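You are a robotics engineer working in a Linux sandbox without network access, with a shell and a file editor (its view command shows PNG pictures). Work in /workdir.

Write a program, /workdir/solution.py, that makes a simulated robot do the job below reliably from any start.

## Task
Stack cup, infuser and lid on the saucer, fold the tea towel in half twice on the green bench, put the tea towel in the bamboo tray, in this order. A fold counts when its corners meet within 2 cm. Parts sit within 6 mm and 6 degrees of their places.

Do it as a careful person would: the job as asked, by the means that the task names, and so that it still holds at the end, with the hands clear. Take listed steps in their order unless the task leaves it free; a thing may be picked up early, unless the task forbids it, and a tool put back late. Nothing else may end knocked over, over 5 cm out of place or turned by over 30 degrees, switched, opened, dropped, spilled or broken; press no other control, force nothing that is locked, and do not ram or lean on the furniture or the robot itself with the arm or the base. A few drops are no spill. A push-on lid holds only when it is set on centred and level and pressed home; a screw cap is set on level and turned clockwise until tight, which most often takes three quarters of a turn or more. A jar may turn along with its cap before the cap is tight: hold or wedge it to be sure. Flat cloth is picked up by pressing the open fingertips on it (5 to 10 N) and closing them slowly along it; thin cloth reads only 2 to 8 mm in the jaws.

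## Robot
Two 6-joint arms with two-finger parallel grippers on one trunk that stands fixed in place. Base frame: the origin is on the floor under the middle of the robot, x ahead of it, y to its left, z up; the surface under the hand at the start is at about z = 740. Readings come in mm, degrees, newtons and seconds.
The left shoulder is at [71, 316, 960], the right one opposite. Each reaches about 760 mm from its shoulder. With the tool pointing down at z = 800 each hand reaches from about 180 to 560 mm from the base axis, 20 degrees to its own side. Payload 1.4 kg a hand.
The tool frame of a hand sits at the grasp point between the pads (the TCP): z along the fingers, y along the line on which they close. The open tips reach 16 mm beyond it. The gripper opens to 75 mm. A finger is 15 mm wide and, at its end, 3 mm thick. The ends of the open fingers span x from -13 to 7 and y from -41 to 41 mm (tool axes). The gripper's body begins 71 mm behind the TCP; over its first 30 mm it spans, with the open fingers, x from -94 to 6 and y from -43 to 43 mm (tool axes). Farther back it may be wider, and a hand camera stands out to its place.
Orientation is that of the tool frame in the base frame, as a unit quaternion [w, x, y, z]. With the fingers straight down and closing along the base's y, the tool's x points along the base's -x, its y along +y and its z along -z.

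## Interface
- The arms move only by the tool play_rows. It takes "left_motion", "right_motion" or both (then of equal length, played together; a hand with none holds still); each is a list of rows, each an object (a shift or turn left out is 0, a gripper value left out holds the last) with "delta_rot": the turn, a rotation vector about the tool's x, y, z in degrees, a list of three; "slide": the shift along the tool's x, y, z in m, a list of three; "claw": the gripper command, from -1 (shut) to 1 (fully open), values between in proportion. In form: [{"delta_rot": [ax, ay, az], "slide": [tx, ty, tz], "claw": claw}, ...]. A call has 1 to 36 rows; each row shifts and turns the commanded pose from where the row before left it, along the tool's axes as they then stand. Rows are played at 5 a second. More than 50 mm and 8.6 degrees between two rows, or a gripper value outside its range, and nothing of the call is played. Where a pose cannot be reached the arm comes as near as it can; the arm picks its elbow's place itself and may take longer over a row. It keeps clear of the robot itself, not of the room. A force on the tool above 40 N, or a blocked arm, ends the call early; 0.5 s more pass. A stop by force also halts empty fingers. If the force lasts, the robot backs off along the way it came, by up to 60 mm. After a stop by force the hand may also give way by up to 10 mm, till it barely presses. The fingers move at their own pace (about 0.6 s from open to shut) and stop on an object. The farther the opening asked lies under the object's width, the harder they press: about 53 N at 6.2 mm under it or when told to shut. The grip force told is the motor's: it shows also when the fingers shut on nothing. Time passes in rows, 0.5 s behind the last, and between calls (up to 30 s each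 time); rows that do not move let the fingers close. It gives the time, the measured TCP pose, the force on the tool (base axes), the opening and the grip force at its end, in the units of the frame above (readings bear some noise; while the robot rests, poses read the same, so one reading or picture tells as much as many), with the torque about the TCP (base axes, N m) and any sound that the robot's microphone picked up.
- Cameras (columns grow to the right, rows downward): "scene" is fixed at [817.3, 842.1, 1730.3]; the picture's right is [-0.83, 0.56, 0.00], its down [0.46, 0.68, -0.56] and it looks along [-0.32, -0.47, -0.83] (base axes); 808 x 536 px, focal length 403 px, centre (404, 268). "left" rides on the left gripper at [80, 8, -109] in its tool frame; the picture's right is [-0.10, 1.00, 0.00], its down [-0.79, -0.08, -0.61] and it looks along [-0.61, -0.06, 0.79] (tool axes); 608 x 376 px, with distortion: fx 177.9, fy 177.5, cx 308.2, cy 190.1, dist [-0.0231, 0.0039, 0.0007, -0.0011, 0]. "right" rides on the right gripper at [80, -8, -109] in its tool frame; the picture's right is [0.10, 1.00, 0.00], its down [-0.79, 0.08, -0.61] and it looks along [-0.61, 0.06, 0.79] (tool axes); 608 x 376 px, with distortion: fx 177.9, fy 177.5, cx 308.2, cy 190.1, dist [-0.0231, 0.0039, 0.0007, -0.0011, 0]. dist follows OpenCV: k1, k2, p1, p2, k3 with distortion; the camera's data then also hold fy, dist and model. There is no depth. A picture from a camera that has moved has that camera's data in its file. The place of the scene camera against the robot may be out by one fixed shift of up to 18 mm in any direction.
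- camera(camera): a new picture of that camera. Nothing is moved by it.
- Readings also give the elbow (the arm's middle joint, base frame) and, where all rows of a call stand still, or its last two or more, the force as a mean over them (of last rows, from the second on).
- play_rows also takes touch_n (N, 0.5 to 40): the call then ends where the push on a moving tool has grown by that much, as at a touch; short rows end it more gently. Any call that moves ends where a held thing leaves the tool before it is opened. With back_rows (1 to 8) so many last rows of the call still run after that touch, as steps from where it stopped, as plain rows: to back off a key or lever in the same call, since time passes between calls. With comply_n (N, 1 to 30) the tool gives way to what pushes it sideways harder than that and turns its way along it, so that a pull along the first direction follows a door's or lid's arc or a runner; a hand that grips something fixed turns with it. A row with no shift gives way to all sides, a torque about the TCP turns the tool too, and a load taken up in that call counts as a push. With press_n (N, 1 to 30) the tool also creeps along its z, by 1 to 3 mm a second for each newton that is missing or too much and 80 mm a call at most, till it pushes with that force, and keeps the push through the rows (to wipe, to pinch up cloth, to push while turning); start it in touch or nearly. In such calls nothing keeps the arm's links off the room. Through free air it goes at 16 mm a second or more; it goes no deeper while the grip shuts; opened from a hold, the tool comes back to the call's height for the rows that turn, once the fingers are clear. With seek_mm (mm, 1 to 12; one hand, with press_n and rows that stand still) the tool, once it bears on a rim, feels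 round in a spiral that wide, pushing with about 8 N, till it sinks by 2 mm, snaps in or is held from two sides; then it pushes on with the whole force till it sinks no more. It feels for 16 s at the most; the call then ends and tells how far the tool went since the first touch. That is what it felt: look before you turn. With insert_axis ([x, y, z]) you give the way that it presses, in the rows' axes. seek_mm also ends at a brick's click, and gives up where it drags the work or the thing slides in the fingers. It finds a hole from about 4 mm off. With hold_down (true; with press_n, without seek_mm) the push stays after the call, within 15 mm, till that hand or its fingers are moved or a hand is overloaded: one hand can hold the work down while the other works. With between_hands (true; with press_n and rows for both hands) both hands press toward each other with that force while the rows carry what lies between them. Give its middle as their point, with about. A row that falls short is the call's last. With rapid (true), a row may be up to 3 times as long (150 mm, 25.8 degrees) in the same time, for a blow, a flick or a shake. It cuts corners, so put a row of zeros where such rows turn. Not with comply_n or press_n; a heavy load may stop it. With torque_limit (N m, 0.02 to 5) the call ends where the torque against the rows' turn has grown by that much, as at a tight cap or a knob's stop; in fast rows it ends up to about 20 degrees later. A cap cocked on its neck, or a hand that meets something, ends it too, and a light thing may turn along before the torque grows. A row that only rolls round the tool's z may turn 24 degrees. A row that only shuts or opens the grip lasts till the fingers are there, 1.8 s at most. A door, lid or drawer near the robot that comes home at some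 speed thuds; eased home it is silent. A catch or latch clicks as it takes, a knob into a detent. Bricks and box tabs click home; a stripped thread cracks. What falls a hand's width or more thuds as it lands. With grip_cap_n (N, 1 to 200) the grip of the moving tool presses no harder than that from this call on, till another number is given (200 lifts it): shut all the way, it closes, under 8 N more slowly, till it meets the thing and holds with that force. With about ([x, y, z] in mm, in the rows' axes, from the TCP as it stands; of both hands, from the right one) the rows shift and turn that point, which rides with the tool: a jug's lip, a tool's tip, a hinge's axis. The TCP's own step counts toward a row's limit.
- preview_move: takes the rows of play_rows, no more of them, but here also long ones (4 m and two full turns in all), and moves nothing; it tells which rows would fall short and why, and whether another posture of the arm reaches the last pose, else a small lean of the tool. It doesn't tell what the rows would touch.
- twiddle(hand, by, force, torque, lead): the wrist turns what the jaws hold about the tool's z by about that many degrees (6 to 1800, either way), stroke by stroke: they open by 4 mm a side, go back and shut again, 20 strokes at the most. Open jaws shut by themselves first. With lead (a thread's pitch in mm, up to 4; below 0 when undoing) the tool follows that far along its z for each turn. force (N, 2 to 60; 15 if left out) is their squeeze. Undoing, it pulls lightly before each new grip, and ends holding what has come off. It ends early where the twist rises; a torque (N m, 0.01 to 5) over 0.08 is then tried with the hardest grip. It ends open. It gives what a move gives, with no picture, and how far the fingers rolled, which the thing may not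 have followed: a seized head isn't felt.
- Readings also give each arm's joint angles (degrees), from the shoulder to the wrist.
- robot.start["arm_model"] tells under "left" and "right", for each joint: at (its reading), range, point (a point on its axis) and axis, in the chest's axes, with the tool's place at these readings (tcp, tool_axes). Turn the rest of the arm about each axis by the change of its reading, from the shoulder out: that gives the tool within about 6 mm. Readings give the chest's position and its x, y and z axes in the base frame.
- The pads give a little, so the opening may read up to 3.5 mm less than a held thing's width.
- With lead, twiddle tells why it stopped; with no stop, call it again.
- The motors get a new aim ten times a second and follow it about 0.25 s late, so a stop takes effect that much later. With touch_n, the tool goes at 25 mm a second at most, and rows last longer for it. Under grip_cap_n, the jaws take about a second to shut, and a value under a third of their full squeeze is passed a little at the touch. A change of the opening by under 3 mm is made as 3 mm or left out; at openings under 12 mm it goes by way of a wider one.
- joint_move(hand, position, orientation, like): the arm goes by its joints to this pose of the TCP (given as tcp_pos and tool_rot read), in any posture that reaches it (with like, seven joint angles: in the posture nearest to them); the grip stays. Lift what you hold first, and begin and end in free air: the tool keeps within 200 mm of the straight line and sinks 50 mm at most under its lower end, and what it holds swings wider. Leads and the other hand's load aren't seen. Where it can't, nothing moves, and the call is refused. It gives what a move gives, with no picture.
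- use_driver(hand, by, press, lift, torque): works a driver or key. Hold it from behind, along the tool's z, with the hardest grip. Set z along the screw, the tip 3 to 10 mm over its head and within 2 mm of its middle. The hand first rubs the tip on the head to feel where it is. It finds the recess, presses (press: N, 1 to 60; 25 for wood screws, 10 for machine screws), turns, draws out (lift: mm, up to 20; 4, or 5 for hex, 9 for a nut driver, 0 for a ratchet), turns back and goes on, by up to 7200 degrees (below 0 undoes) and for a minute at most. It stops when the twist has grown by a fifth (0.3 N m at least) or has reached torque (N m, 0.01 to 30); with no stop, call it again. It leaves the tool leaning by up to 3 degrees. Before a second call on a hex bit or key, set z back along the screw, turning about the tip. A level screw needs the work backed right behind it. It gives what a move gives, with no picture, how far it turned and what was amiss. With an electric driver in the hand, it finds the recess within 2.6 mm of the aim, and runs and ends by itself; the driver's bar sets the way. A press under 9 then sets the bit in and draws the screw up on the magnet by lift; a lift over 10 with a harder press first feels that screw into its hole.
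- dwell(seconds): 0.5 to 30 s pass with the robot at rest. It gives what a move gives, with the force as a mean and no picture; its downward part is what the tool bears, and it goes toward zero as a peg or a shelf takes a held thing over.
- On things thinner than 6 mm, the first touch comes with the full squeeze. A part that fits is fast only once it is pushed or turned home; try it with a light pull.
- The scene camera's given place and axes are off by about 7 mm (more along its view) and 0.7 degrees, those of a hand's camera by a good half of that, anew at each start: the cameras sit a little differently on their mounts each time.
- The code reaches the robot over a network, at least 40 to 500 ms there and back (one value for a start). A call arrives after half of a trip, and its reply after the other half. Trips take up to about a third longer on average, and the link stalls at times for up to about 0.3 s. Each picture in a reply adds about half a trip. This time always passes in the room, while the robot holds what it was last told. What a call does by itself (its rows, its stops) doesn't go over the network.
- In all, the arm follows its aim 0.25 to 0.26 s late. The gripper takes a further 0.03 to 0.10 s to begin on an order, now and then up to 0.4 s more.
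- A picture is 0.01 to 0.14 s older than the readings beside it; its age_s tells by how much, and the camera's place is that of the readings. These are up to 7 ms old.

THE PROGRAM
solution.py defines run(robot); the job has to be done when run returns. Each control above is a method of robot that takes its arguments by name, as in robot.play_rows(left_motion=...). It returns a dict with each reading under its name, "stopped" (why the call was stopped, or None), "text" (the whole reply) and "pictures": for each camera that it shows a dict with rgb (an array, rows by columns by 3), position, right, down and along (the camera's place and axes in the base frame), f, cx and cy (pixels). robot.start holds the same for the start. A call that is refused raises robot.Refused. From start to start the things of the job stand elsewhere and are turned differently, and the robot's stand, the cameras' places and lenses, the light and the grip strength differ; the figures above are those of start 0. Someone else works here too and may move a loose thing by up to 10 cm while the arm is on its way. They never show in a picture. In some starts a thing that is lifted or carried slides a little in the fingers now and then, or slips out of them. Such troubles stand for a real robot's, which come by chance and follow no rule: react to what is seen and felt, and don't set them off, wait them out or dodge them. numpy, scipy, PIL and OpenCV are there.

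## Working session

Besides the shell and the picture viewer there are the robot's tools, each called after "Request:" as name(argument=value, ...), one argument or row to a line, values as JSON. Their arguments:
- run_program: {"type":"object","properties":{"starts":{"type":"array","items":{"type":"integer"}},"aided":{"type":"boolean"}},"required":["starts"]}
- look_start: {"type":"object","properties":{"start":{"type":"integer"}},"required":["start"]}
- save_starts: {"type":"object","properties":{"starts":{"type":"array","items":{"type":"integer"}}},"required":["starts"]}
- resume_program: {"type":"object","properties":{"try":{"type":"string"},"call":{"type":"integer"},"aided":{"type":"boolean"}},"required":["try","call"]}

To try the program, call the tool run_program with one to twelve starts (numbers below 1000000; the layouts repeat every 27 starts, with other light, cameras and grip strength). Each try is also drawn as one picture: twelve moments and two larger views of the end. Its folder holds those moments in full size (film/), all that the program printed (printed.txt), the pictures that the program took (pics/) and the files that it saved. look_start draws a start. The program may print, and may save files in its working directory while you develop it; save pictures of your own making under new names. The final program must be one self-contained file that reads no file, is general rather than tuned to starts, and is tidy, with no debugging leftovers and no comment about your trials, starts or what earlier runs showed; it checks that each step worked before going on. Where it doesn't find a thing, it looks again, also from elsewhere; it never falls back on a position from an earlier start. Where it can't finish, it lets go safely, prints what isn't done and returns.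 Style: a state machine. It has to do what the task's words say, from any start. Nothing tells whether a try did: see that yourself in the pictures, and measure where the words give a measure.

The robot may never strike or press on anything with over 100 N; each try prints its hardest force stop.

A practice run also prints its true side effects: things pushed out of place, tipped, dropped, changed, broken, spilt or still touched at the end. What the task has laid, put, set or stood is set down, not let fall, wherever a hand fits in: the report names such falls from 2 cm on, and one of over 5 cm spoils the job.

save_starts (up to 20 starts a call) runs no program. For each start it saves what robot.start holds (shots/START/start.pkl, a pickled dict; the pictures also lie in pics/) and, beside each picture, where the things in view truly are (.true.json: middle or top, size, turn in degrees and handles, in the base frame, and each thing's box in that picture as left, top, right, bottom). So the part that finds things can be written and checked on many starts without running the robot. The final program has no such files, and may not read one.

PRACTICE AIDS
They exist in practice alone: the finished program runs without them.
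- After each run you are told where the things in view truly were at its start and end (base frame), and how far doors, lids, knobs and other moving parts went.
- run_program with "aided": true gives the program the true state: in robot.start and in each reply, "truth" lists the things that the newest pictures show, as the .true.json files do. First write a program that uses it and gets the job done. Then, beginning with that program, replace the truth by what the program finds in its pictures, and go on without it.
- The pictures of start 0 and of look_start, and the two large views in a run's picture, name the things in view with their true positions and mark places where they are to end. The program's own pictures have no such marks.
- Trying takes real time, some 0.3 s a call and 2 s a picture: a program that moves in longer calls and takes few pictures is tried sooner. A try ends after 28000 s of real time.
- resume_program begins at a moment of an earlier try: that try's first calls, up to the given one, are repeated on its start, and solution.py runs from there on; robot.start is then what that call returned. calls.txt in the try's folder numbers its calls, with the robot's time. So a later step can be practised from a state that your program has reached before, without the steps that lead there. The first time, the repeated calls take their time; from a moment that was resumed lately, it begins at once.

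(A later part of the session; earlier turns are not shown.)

View /tmp/a.png

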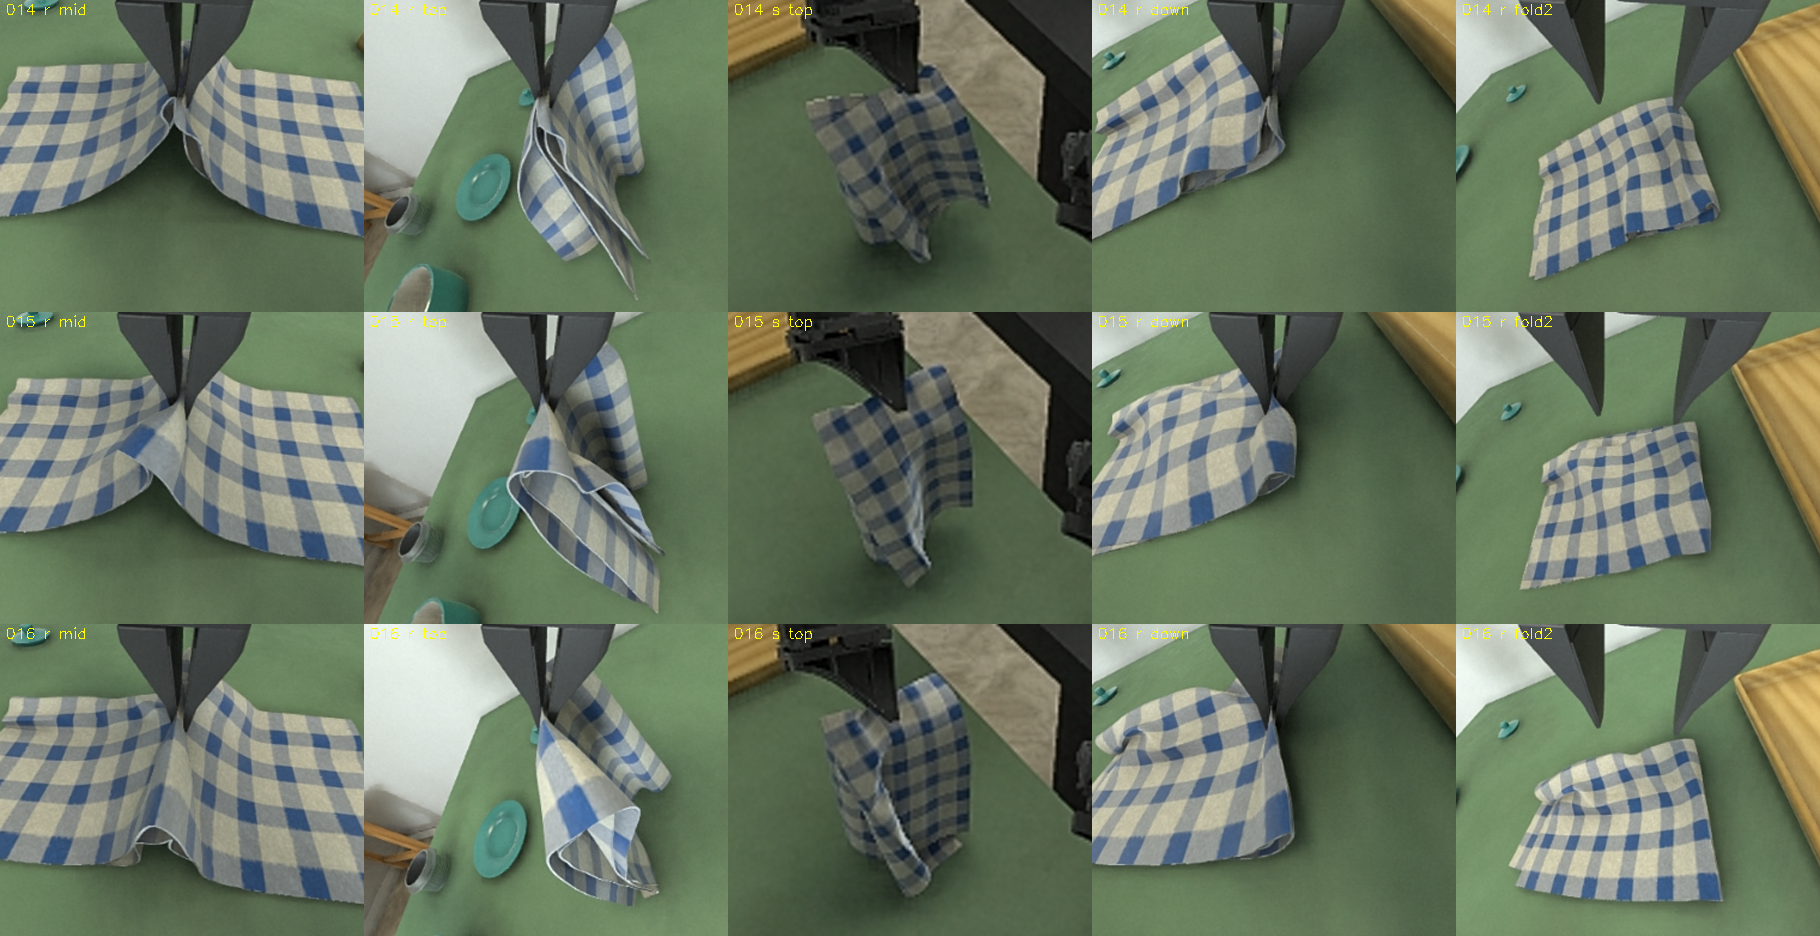

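```bash
cd /workdir; ls; ls runs | tail -30; wc -l src/*.py dev/*.py
```

```text
dev
pics
runs
shots
solution.py
src
start0
003_start3
004_start2
004_start24
005_start0
005_start16
006_start0
006_start5
007_start0
007_start10
008_start0
008_start10
009_start0
010_start0
011_start0
011_start10
012_start0
013_start0
014_start0
015_start0
016_start0
  179 src/a_geometry.py
  353 src/b_pictures.py
  104 src/c_body.py
    4 dev/build.py
  636 dev/core.py
   36 dev/fit2.py
   32 dev/fit3.py
   37 dev/fitk.py
   56 dev/gt.py
   13 dev/gt3.py
   72 dev/lib0.py
   26 dev/rec.py
   25 dev/tutil.py
   80 dev/xp.py
 1653 total
```

```bash
cd /workdir; cat src/a_geometry.py src/c_body.py
```

```text
"""Stack a tea set on its saucer, fold a tea towel twice and lay it in the tray.

All lengths are in mm and all angles in degrees. The arms' readings are off by some degrees,
so every picture also refines a model of those errors against the edges of the bench, and all
planning is done in the corrected frame.
"""
from collections import namedtuple

import cv2
import numpy as np
from scipy.ndimage import gaussian_filter1d, map_coordinates, uniform_filter1d
from scipy.spatial.transform import Rotation

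HANDS = ("left", "right")
UP = np.array([0.0, 0.0, 1.0])
BENCH_Z = 740.0
BENCH_HALF = np.array([350.0, 600.0])


# ---------------------------------------------------------------------------- geometry

def rot_x(angle):
    c, s = np.cos(np.radians(angle)), np.sin(np.radians(angle))
    return np.array([[1, 0, 0], [0, c, -s], [0, s, c]])


def rot_y(angle):
    c, s = np.cos(np.radians(angle)), np.sin(np.radians(angle))
    return np.array([[c, 0, s], [0, 1, 0], [-s, 0, c]])


def rot_z(angle):
    c, s = np.cos(np.radians(angle)), np.sin(np.radians(angle))
    return np.array([[c, -s, 0], [s, c, 0], [0, 0, 1]])


def turn(vector):
    """Rotation matrix of a rotation vector."""
    return cv2.Rodrigues(np.radians(np.asarray(vector, float)))[0]


def turn_of(matrix):
    """Rotation vector of a rotation matrix."""
    return Rotation.from_matrix(matrix).as_rotvec(degrees=True)


def norm(vector):
    return np.linalg.norm(vector, axis=-1)


def unit(vector):
    vector = np.asarray(vector, float)
    return vector / (norm(vector)[..., None] + 1e-12)


def heading(vector):
    return np.degrees(np.arctan2(vector[1], vector[0]))


def towards(angle):
    return rot_z(angle)[:, 0]


def wrap(angle):
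    return (angle + 180) % 360 - 180


def at(point, height):
    """The point that lies a given height over the bench at this place."""
    return np.array([point[0], point[1], BENCH_Z + height])


def pointing_down(yaw=0.0, tilt=0.0, lean=0.0):
    """Tool axes with the fingers down, swung forward by tilt and sideways by lean."""
    return rot_z(yaw) @ rot_y(180 - tilt) @ rot_x(lean)


class Pose(namedtuple("Pose", "p R")):
    def __matmul__(self, other):
        return Pose(self.p + self.R @ other.p, self.R @ other.R)

    def inverse(self):
        return Pose(-self.R.T @ self.p, self.R.T)

    def apply(self, points):
        return np.asarray(points, float) @ self.R.T + self.p

    def shifted(self, shift):
        return Pose(self.p + shift, self.R)

    def nudged(self, twist):
        return Pose(self.p + twist[:3], turn(twist[3:6]) @ self.R)

    def twist_to(self, other):
        return np.r_[other.p - self.p, turn_of(other.R @ self.R.T)]


def jacobian(function, x, step=1e-3):
    value = function(x)
    columns = [(function(x + step * e) - value) / step for e in np.eye(len(x))]
    return value, np.array(columns).T


def robust_fit(residuals, start, mean, prior, scale, rounds=4):
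    """Minimise Cauchy-weighted residuals under a Gaussian prior (given as information).

    Returns the optimum and the information that the residuals add there."""
    x = np.array(start, float)
    r, J = jacobian(residuals, x)
    for _ in range(rounds):
        weight = 1 / (1 + (r / scale) ** 2) / max(1.0, scale)
        information = J.T @ (J * weight[:, None])
        x = x - np.linalg.solve(information + prior, J.T @ (weight * r) + prior @ (x - mean))
        r = residuals(x)
    return x, information


# ---------------------------------------------------------------------------- the arms

SIDE = {"left": 1.0, "right": -1.0}
SHOULDER = {hand: np.array([60.0, 300.0 * side, 960.0]) for hand, side in SIDE.items()}
UPPER_ARM, FOREARM, WRIST = 264.0, np.array([-60.0, 0.0, 245.0]), 74.0
TOOL = np.array([44.0, 0.0, 166.3])
JOINT_LOW = np.array([-148.0, -88.0, 2.0, -88.0, 2.0, -118.0])
JOINT_HIGH = np.array([173.0, 118.0, 175.0, 88.0, 178.0, 118.0])
TIP = 16.0
FULL_OPENING = 75.0
CAMERA_MOUNT = {
    hand: Pose(np.array([80.0, 7.9 * side, -109.5]),
               rot_z(-90 + 5.6 * side) @ rot_x(37.76) @ rot_z(179.9))
    for hand, side in SIDE.items()}


def forward(hand, q):
    """The tool's pose and a point and axis for each joint."""
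    sign = -SIDE[hand]
    R = rot_z(sign * q[0])
    p = SHOULDER[hand]
    points, axes = [p], [sign * UP]
    for link, angle in (([20.0, 0, 0], q[1]), ([0, 0, UPPER_ARM], q[2]), (FOREARM, q[3])):
        p, R = p + R @ link, R @ rot_y(angle)
        points.append(p)
        axes.append(R[:, 1])
    p = p + WRIST * R[:, 2]
    R = R @ rot_x(sign * (q[4] - 90))
    points += [p, p]
    axes += [sign * R[:, 0], sign * R[:, 2]]
    R = R @ rot_z(sign * q[5])
    return Pose(p + R @ TOOL, R), np.array(points), np.array(axes)


def inverse(hand, pose):
    """Joint angles for a tool pose, and by how far the pose lies beyond the arm's length."""
    sign = -SIDE[hand]
    wrist = pose.p - pose.R @ TOOL - SHOULDER[hand]
    azimuth = heading(wrist)
    A = rot_z(-azimuth) @ pose.R
    swing = np.degrees(np.arcsin(np.clip(-A[1, 2], -1, 1)))
    pitch = np.degrees(np.arctan2(A[0, 2], A[2, 2])) % 360
    roll = heading(((rot_y(pitch) @ rot_x(swing)).T @ A)[:, 0])
    out = norm(wrist[:2]) - 20 - WRIST * np.sin(np.radians(pitch))
    rise = wrist[2] - WRIST * np.cos(np.radians(pitch))
    fore, span = norm(FOREARM), np.hypot(out, rise)
    cosine = (span ** 2 - UPPER_ARM ** 2 - fore ** 2) / (2 * UPPER_ARM * fore)
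    bend = np.arccos(np.clip(cosine, -1, 1))
    shoulder = np.degrees(np.arctan2(out, rise)
                          - np.arctan2(fore * np.sin(bend), UPPER_ARM + fore * np.cos(bend)))
    elbow = np.degrees(bend + np.arctan2(-FOREARM[0], FOREARM[2]))
    q = [sign * azimuth, shoulder, elbow, pitch - shoulder - elbow, 90 + sign * swing, sign * roll]
    return np.array(q), span - UPPER_ARM - fore


def gravity_torques(hand, q):
    """What the links' weight asks of the four middle joints, in N m."""
    tool, points, axes = forward(hand, q)
    centres = np.array([*((points[1:4] + points[2:5]) / 2), points[4] + 54 * tool.R[:, 2]])
    weights = 9.81e-3 * np.array([1.24, 0.85, 0.46, 1.1])
    arms = np.array([weights[j:] @ (centres[j:] - points[j + 1]) for j in range(4)])
    return arms[:, 0] * axes[1:5, 1] - arms[:, 1] * axes[1:5, 0]


# ---------------------------------------------------------------------------- moving and looking

ROW_TIME = 0.2
ROWS_PER_CALL = 36


def claw(opening):
    return float(np.clip(2 * opening / FULL_OPENING - 1, -1, 1))


def camera_pose(data):
    u, _, v = np.linalg.svd(np.c_[data["right"], data["down"], data["along"]])
    return Pose(np.array(data["position"], float), u @ v)


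class Body:
    """Both arms and all cameras, spoken to in the corrected frame."""

    def __init__(self, robot):
        self.robot, self.state = robot, robot.start
        self.chroma = {}
        pictures = robot.start["pictures"]
        scene = Picture(pictures["scene"], camera_pose(pictures["scene"]))
        scene.hide_beam()
        self.calibration = Calibration(find_bench(scene))
        for name in ("scene",) + HANDS:
            self.develop(name, pictures[name])

    def call(self, control, **arguments):
        self.state = getattr(self.robot, control)(**arguments)
        return self.state["stopped"]

    def read(self, hand):
        w, x, y, z = self.state[hand + "_tool_rot"]
        return Pose(np.array(self.state[hand + "_tcp_pos"], float),
                    Rotation.from_quat([x, y, z, w]).as_matrix())

    def pose(self, hand):
        return self.calibration.true_pose(hand, self.read(hand))

    def opening(self, hand):
        return self.state[hand + "_width"]

    def look(self, name):
        return self.develop(name, self.robot.camera(camera=name)["pictures"][name])

    def develop(self, name, data):
        """Make a Picture of a camera's data, and learn from it where that camera is."""
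        calibration, read = self.calibration, camera_pose(data)
        if name != "scene":
            read = Pose(self.read(name).p, read.R @ CAMERA_MOUNT[name].R.T)
        pose = calibration.camera(name, read)(calibration.x[calibration.PART[name]])
        picture = Picture(data, pose, self.chroma.get(name))
        self.chroma[name] = picture.bench_chroma
        if name != "scene":
            if self.opening(name) > FULL_OPENING - 2 and not calibration.knows_mount(name):
                calibration.fit_fingers(name, picture, self.opening(name))
            picture.hide_hand(calibration.mount(name), self.opening(name))
        picture.hide_beam()
        calibration.fit_bench(name, read, picture)
        return picture

    def play(self, rows, **options):
        """Play rows of equal length for one hand or both. Returns why they stopped early."""
        for first in range(0, len(next(iter(rows.values()))), ROWS_PER_CALL):
            motions = {hand + "_motion": some[first:first + ROWS_PER_CALL]
                       for hand, some in rows.items()}
            stopped = self.call("play_rows", **motions, **options)
            if stopped:
                return stopped
        return None

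    def move(self, paths, speed=200.0, spin=40.0, opening=None, **options):
        """Lead the hands through their waypoints, in step with each other."""
        reads = [[self.read(hand)] + [self.calibration.read_pose(hand, pose) for pose in path]
                 for hand, path in paths.items()]
        rows = {hand: [] for hand in paths}
        grip = {} if opening is None else {"claw": claw(opening)}
        for starts, ends in zip(zip(*reads), list(zip(*reads))[1:]):
            twists = np.array([a.twist_to(b) for a, b in zip(starts, ends)])
            seconds = max(norm(twists[:, :3]).max() / speed, norm(twists[:, 3:]).max() / spin)
            count = max(1, int(np.ceil(seconds / ROW_TIME)))
            for hand, start, step in zip(paths, starts, twists / count):
                for k in range(count):
                    axes = start.nudged(k * step).R
                    rows[hand].append({"slide": (step[:3] @ axes / 1000).tolist(),
                                       "delta_rot": (step[3:] @ axes).tolist(), **grip})
        return self.play(rows, **options)

    def settle(self, goals, tolerance=1.5, tries=3):
        """Work off what sag and friction have left between the hands and their goals."""
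        for _ in range(tries):
            off = {hand: [goal] for hand, goal in goals.items()
                   if norm(self.pose(hand).p - goal.p) > tolerance}
            if not off or self.move(off, speed=60.0):
                return

    def grip(self, hands, opening, rows=1, **options):
        """Open or shut the fingers, evenly over a number of rows."""
        return self.play({hand: [{"claw": claw(width)} for width in
                                 np.linspace(self.opening(hand), opening, rows + 1)[1:]]
                          for hand in hands}, **options)
```

```bash
cd /workdir; cat src/b_pictures.py
```

```text
# ---------------------------------------------------------------------------- pictures

BEAM = np.array([[x, y, z] for x in (-100, 165) for y in (-440, 440) for z in (810, 872)], float)
FINGER_OUTER = np.array([[5.5, 4.6, 12.9], [5.5, 8.3, -9.1], [5.5, 21.7, -41.1]])
FINGER_INNER = np.array([[-12.5, 0.0, 8.9], [-36.5, 0.0, -31.1]])
FINGER_HULL = np.array([[6, 0, 16], [6, 4, 16], [-9, 0, 16], [6, 0, -64], [6, 30, -60],
                        [-58, 0, -64], [-58, 30, -64]], float)
HAND_IN_PICTURE = np.array([[225, 376], [190, 325], [180, 275], [240, 254], [380, 254],
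                            [440, 275], [430, 325], [395, 376]], np.int32)


def ramp(values, low, high):
    return np.clip((values - low) / (high - low), 0, 1)


def sample(image, pixels, outside=0.0):
    """Bilinear values of a float image at an array of pixel positions."""
    flat = pixels.reshape(-1, pixels.shape[-2], 2).astype(np.float32)
    values = cv2.remap(image, flat, None, cv2.INTER_LINEAR, borderValue=(outside,) * 3)
    return values.reshape(pixels.shape[:-1] + image.shape[2:])


def greenest(chroma):
    """The greenest of the colours that fill a good part of a picture."""
    counts, cool, dull = np.histogram2d(*chroma.T, bins=80, range=[(-0.6, 1.0)] * 2)
    counts = cv2.boxFilter(counts, -1, (5, 5), normalize=False)
    peaks = (counts == cv2.dilate(counts, np.ones((7, 7)))) & (counts > 0.04 * len(chroma))
    rows, columns = np.nonzero(peaks | (counts == counts.max()))
    best = np.argmax(cool[rows] + dull[columns])
    return np.array([cool[rows[best]], dull[columns[best]]]) + 0.01


class Picture:
    """A picture with its lens, its camera's pose and maps of the colours that matter."""

    def __init__(self, data, pose, bench_chroma=None):
        self.pose = pose
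        self.focal = np.array([data["f"], data.get("fy", data["f"])])
        self.centre = np.array([data["cx"], data["cy"]]) - 0.5
        self.dist = np.array(data.get("dist", np.zeros(5)), float)
        self.rgb = np.asarray(data["rgb"], np.float32)
        self.clear = np.ones(self.rgb.shape[:2], np.float32)
        level = np.log(cv2.GaussianBlur(self.rgb, (0, 0), 0.7) + 4)
        chroma = level[..., 1:2] - level[..., ::2]
        some, light = chroma[::3, ::3].reshape(-1, 2), level[::3, ::3].mean(-1).ravel()
        self.bench_chroma = greenest(some) if bench_chroma is None else bench_chroma
        self.bench_light = np.median(light)
        for radius in (0.09, 0.06):
            near = norm(some - self.bench_chroma) < radius
            if near.sum() > 300:
                self.bench_chroma = np.median(some[near], axis=0)
                self.bench_light = np.median(light[near])
        cool, dull = np.moveaxis(chroma - self.bench_chroma.astype(np.float32), -1, 0)
        self.light = level.mean(-1) - np.float32(self.bench_light)
        self.cool, self.dull = cool, dull
        self.green = ramp(np.hypot(cool, dull), 0.17, 0.09)
        self.teal = ramp(cool, -0.06, 0.06) * ramp(dull, -0.07, -0.14) * ramp(dull, -0.40, -0.32)
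        self.grey = ramp(np.hypot(cool + 0.2, dull + 0.2), 0.19, 0.11)
        self.blue = ramp(dull, -0.29, -0.37)
        self.wood = ramp(cool, -0.15, -0.25) * ramp(dull, 0.0, 0.1)

    def project(self, points, pose=None):
        """Pixels of points; those out of the lens's field come far outside the picture."""
        pose = self.pose if pose is None else pose
        local = (np.asarray(points, float) - pose.p) @ pose.R
        depth = np.maximum(local[..., 2], 1e-3)
        x, y = local[..., 0] / depth, local[..., 1] / depth
        r2 = np.minimum(x * x + y * y, 9.0)
        k1, k2, p1, p2, k3 = self.dist
        gain = 1 + r2 * (k1 + r2 * (k2 + r2 * k3))
        x, y = np.clip(x, -9, 9), np.clip(y, -9, 9)
        bent = np.stack([x * gain + 2 * p1 * x * y + p2 * (r2 + 2 * x * x),
                         y * gain + 2 * p2 * x * y + p1 * (r2 + 2 * y * y)], -1)
        return bent * self.focal + self.centre

    def rays(self, pixels):
        """Unit directions of pixels, in the camera's axes."""
        bent = (np.asarray(pixels, float) - self.centre) / self.focal
        flat = cv2.undistortPoints(bent[:, None], np.eye(3), self.dist)[:, 0]
        return unit(np.c_[flat, np.ones(len(flat))])

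    def bench_border(self):
        """Rays of the pixels at which the outline of all that is green ends in plain view."""
        green = (cv2.GaussianBlur(self.green * self.clear, (0, 0), 1.0) > 0.5).astype(np.uint8)
        count, labels, stats, _ = cv2.connectedComponentsWithStats(green)
        large = stats[:, cv2.CC_STAT_AREA] > 0.04 * green.sum()
        large[0] = False
        contours = cv2.findContours(large[labels].astype(np.uint8), cv2.RETR_EXTERNAL,
                                    cv2.CHAIN_APPROX_NONE)[0]
        if not contours:
            return np.zeros((0, 3))
        pixels = np.vstack(contours)[::3, 0]
        rays = self.rays(pixels)
        flat = (rays[:, :2] / rays[:, 2:] * self.focal).astype(np.float32)
        hull = cv2.convexHull(flat)
        outermost = np.array([cv2.pointPolygonTest(hull, p, True) < 3 for p in flat.tolist()])
        inner = cv2.erode(self.clear, np.ones((7, 7)), borderValue=0)
        return rays[outermost & (inner[pixels[:, 1], pixels[:, 0]] > 0)]

    def sees(self, points):
        return sample(self.clear, self.project(points))

    def hide(self, points, margin=0, pose=None):
        """Leave out what lies behind the convex hull of these points."""
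        hull = cv2.convexHull(np.round(self.project(points, pose)).astype(np.int32))
        cv2.fillConvexPoly(self.clear, hull, 0.0)
        if margin:
            cv2.polylines(self.clear, [hull], True, 0.0, 2 * margin)

    def hide_beam(self):
        steps = np.linspace(0, 1, 12)[:, None, None]
        points = (BEAM[:, None, None] * steps + BEAM * (1 - steps)).reshape(-1, 3)
        local = self.pose.inverse().apply(points)
        ahead = points[local[:, 2] > 0.35 * norm(local)]
        if len(ahead) > 2:
            self.hide(ahead, 5)

    def hide_hand(self, mount, opening):
        cv2.fillPoly(self.clear, [HAND_IN_PICTURE], 0.0)
        for side in (1, -1):
            self.hide((FINGER_HULL + [0, opening / 2, 0]) * [1, side, 1], 2, mount)

    def edges(self, points, beside, inside, outside, reach, pose=None, outermost=False,
              width=2.5, masked=True):
        """Look across a predicted outline for steps from one kind of pixel to another.

        beside holds two points for each outline point: one along the outline, one outside it.
        Returns which points found their step, the steps' pixels and the outline's normals."""
        pixels = self.project(points, pose)
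        along = unit(self.project(beside[0], pose) - pixels)
        normal = along[:, ::-1] * [1, -1]
        normal *= np.sign(((self.project(beside[1], pose) - pixels) * normal).sum(1))[:, None]
        gap = int(2 * width) + 1
        offsets = np.arange(-2 * int(reach) - gap - 4, 2 * int(reach) + gap + 5) / 2
        lines = pixels[:, None] + offsets[None, :, None] * normal[:, None]
        band = lambda image: sum(sample(image, lines + k * along[:, None]) for k in (-1, 0, 1)) / 3
        clear = band(self.clear if masked else np.ones_like(self.clear)) > 0.99
        clear = uniform_filter1d(clear.astype(float), 2 * gap + 1, axis=1) > 0.99
        before = np.roll(uniform_filter1d(band(inside), gap - 2, axis=1), gap // 2 + 1, axis=1)
        after = np.roll(uniform_filter1d(band(outside), gap - 2, axis=1), -gap // 2, axis=1)
        slope = norm(gaussian_filter1d(band(self.rgb), 1.4, axis=1, order=1))
        peak = (slope >= np.roll(slope, 1, axis=1)) & (slope > np.roll(slope, -1, axis=1))
        valid = peak & clear & (before > 0.5) & (after > 0.5) & (slope > 1.0)
        valid &= abs(offsets) <= reach
        score = valid * before * after * np.sqrt(slope)
        score *= np.exp(offsets / 6 if outermost else -0.5 * (offsets / reach) ** 2)
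        rows = np.flatnonzero(valid.any(1))
        best = score[rows].argmax(1)
        a, b, c = (slope[rows, best + k] for k in (-1, 0, 1))
        found = offsets[best] + 0.25 * (a - c) / (a - 2 * b + c - 1e-9)
        return rows, pixels[rows] + found[:, None] * normal[rows], normal[rows]


def outline(corners, spacing, margin=0.0):
    """Points along a level polygon, with a point along and a point outside for each."""
    points, along, out = [], [], []
    for a, b in zip(corners, np.roll(corners, -1, axis=0)):
        steps = np.arange(margin + spacing / 2, norm(b - a) - margin, spacing)
        way = unit(b - a)
        across = np.cross(way, UP)
        across *= np.sign(across @ (a - np.mean(corners, axis=0)))
        points.append(a + steps[:, None] * way)
        along.append(points[-1] + way)
        out.append(points[-1] + across)
    return np.vstack(points), np.array([np.vstack(along), np.vstack(out)])


def rectangle(half, height=0.0):
    return np.array([[sx * half[0], sy * half[1], height]
                     for sx, sy in ((-1, -1), (1, -1), (1, 1), (-1, 1))], float)


def level_pose(x, y, yaw):
    return Pose(np.array([x, y, BENCH_Z]), rot_z(yaw))


class Plan:
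    """A regular grid over the bench, on which pictures are laid as if seen from above."""

    def __init__(self, middle, half, cell):
        self.cell = cell
        self.xs = middle[0] + np.arange(-half[0], half[0] + cell, cell)
        self.ys = middle[1] + np.arange(-half[1], half[1] + cell, cell)
        self.xy = np.stack(np.meshgrid(self.xs, self.ys, indexing="ij"), -1)

    def pixels(self, picture, height):
        level = np.full(self.xy.shape[:2] + (1,), BENCH_Z + height)
        return picture.project(np.concatenate([self.xy, level], -1))

    def place(self, row, column):
        return np.stack([self.xs[0] + self.cell * row, self.ys[0] + self.cell * column], -1)

    def best(self, score):
        index = np.unravel_index(np.argmax(score), score.shape)
        return self.xy[index].copy(), float(score[index])

    def ring_mean(self, values, inner, outer):
        steps = np.arange(-int(outer / self.cell), int(outer / self.cell) + 1) * self.cell
        radius = np.hypot(*np.meshgrid(steps, steps))
        kernel = ((radius >= inner) & (radius <= outer)).astype(np.float32)
        return cv2.filter2D(values, -1, kernel / kernel.sum(), borderType=cv2.BORDER_CONSTANT)

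    def box_sum(self, values, half):
        size = tuple(2 * int(round(h / self.cell)) + 1 for h in half[::-1])
        return cv2.boxFilter(values, -1, size, normalize=False, borderType=cv2.BORDER_CONSTANT)


# ---------------------------------------------------------------------------- calibration

class Calibration:
    """A Kalman filter over the errors of both arms, of the cameras, and the bench's place.

    For each arm: joint offsets (6), joint give per N m (4), base shift (3), base tilt (2),
    camera shift (3) and camera turn (3). Then the scene camera's twist and the bench."""

    PART = {"left": np.arange(21), "right": np.arange(21, 42), "scene": np.arange(42, 48)}
    BENCH = np.arange(48, 51)
    ARM_MEAN = np.r_[np.zeros(6), 0.05, 0.02, 0.35, 0.55, np.zeros(4), -0.6, np.zeros(6)]
    ARM_SPREAD = np.r_[0.7, 0.8, 0.8, 3, 2, 2, 0.03, 0.08, 0.15, 0.3, 12, 8, 5, 0.15, 0.2,
                       2.5, 2.5, 2.5, 0.3, 0.3, 0.3]
    ARM_DRIFT = np.r_[[0.02] * 6, np.zeros(4), [0.15] * 3, np.zeros(8)]
    POSE_NOISE = np.r_[[0.6] * 3, [0.07] * 3, [0.5, 0.5, 0.01]]

    def __init__(self, bench):
        self.x = np.r_[self.ARM_MEAN, self.ARM_MEAN, np.zeros(6), bench, 0.0]
        spread = np.r_[self.ARM_SPREAD, self.ARM_SPREAD, [11] * 3, [0.5] * 3, 30, 30, 1.0]
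        self.P = np.diag(spread ** 2)
        for shared, sigma in (([13, 34], 0.3), ([14, 35], 0.6)):
            self.P[np.ix_(shared, shared)] += sigma ** 2

    @property
    def bench(self):
        return level_pose(*self.x[self.BENCH])

    def error(self, hand, q, part=None, torques=None):
        """The rigid motion that takes the tool from where it is read to where it is."""
        part = self.x[self.PART[hand]] if part is None else part
        torques = gravity_torques(hand, q) if torques is None else torques
        bent = q + part[:6] + np.r_[0, part[6:10] * torques, 0]
        tilt = turn([part[13], part[14], 0])
        base = Pose(SHOULDER[hand] - tilt @ SHOULDER[hand] + part[10:13], tilt)
        return base @ forward(hand, bent)[0] @ forward(hand, q)[0].inverse()

    def true_pose(self, hand, read):
        return self.error(hand, inverse(hand, read)[0]) @ read

    def read_pose(self, hand, true):
        read = true
        for _ in range(3):
            read = self.error(hand, inverse(hand, read)[0]).inverse() @ true
        return read

    def mount(self, hand, part=None):
        part = self.x[self.PART[hand]] if part is None else part
        return CAMERA_MOUNT[hand].nudged(part[15:21])

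    def knows_mount(self, hand):
        index = self.PART[hand][15:18]
        return self.P[index, index].sum() < 0.5

    def camera(self, name, read):
        """The camera's true pose as a function of its share of the state."""
        if name == "scene":
            return read.nudged
        q = inverse(name, read)[0]
        torques = gravity_torques(name, q)
        return lambda part: self.error(name, q, part, torques) @ read @ self.mount(name, part)

    def absorb(self, index, H, spread, local, information):
        """Take in the optimum of a fit over local quantities H x with the given prior spread."""
        gain = self.P[:, index] @ H.T @ np.linalg.inv(spread)
        after = np.linalg.inv(np.linalg.inv(spread) + information)
        self.x = self.x + gain @ local
        self.P = self.P - gain @ (spread - after) @ gain.T

    def fit_bench(self, name, read, picture):
        """Refine the state so that the bench's edges lie where the picture shows them."""
        share, camera = self.PART[name], self.camera(name, read)
        if name != "scene":
            self.P[share, share] += self.ARM_DRIFT ** 2
        pose, bench = camera(self.x[share]), self.x[self.BENCH]
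        index = np.r_[share, self.BENCH]
        H = np.zeros((9, len(index)))
        H[:6, :-3] = jacobian(lambda part: pose.twist_to(camera(part)), self.x[share])[1]
        H[6:, -3:] = np.eye(3)
        spread = H @ self.P[np.ix_(index, index)] @ H.T + np.diag(self.POSE_NOISE ** 2)
        rim, beside = outline(rectangle(BENCH_HALF), 12.0, 10.0)
        local = np.zeros(9)
        if np.sqrt(np.trace(spread[3:6, 3:6])) > 0.5:
            rays = picture.bench_border()

            def beyond(y):
                view = pose.nudged(y)
                corners = view.inverse().apply(
                    level_pose(*(bench + y[6:])).apply(rectangle(BENCH_HALF)))
                planes = unit(np.cross(corners, np.roll(corners, -1, axis=0)))
                return (rays @ planes.T).max(1) * picture.focal[0]

            for scale in (20, 10, 5, 2, 1):
                local = robust_fit(beyond, local, 0, np.linalg.inv(spread), scale)[0]
        for reach, scale in ((8, 1.2), (3, 0.6)):
            frame = level_pose(*(bench + local[6:]))
            rows, pixels, normal = picture.edges(
                frame.apply(rim), frame.apply(beside), picture.green, 1 - picture.green, reach,
                pose.nudged(local), outermost=reach > 4)
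            if len(rows) < 20:
                picture.pose = pose
                return

            def residuals(y):
                points = level_pose(*(bench + y[6:])).apply(rim[rows])
                return ((picture.project(points, pose.nudged(y)) - pixels) * normal).sum(1)

            local, information = robust_fit(residuals, local, 0, np.linalg.inv(spread), scale, 6)
        if np.mean(abs(residuals(local)) < 1.2) > 0.6:
            self.absorb(index, H, spread, local, information)
        picture.pose = camera(self.x[share])

    def fit_fingers(self, hand, picture, opening):
        """Refine the camera's mount so that the empty fingers lie where the picture shows them."""
        points, beside = [], []
        for line, out in ((FINGER_OUTER, [0, 1, 0]), (FINGER_INNER, [-1, 0, 0])):
            for a, b in zip(line, line[1:]):
                steps = a + np.linspace(0.1, 0.9, 9)[:, None] * (b - a) + [0, opening / 2, 0]
                for mirror in ([1, 1, 1], [1, -1, 1]):
                    points.append(steps * mirror)
                    beside.append([(steps + unit(b - a)) * mirror, (steps + out) * mirror])
        points, beside = np.vstack(points), np.concatenate(beside, axis=1)
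        index = self.PART[hand][15:21]
        spread = self.P[np.ix_(index, index)] + np.diag([0.4] * 3 + [0.02] * 3) ** 2
        mount, local = self.mount(hand), np.zeros(6)
        dark = ramp(picture.light, 0.0, -0.25) * (1 - picture.green) * (1 - picture.blue)
        for reach, scale in ((8, 2), (4, 1), (2, 0.5)):
            rows, pixels, normal = picture.edges(points, beside, dark, 1 - dark, reach,
                                                 mount.nudged(local), masked=False)
            if len(rows) < 25:
                return

            def residuals(y):
                return ((picture.project(points[rows], mount.nudged(y)) - pixels) * normal).sum(1)

            local, information = robust_fit(residuals, local, 0, np.linalg.inv(spread), scale)
        self.absorb(index, np.eye(6), spread, local, information / 3)


def find_bench(picture):
    """The middle of the bench, roughly, from a picture that shows most of it."""
    plan = Plan((500, 0), (900, 1300), 8.0)
    pixels = plan.pixels(picture, 0)
    green = sample(picture.green, pixels)
    return plan.best(plan.box_sum(green - 0.25 * sample(picture.clear, pixels), BENCH_HALF))[0]
```

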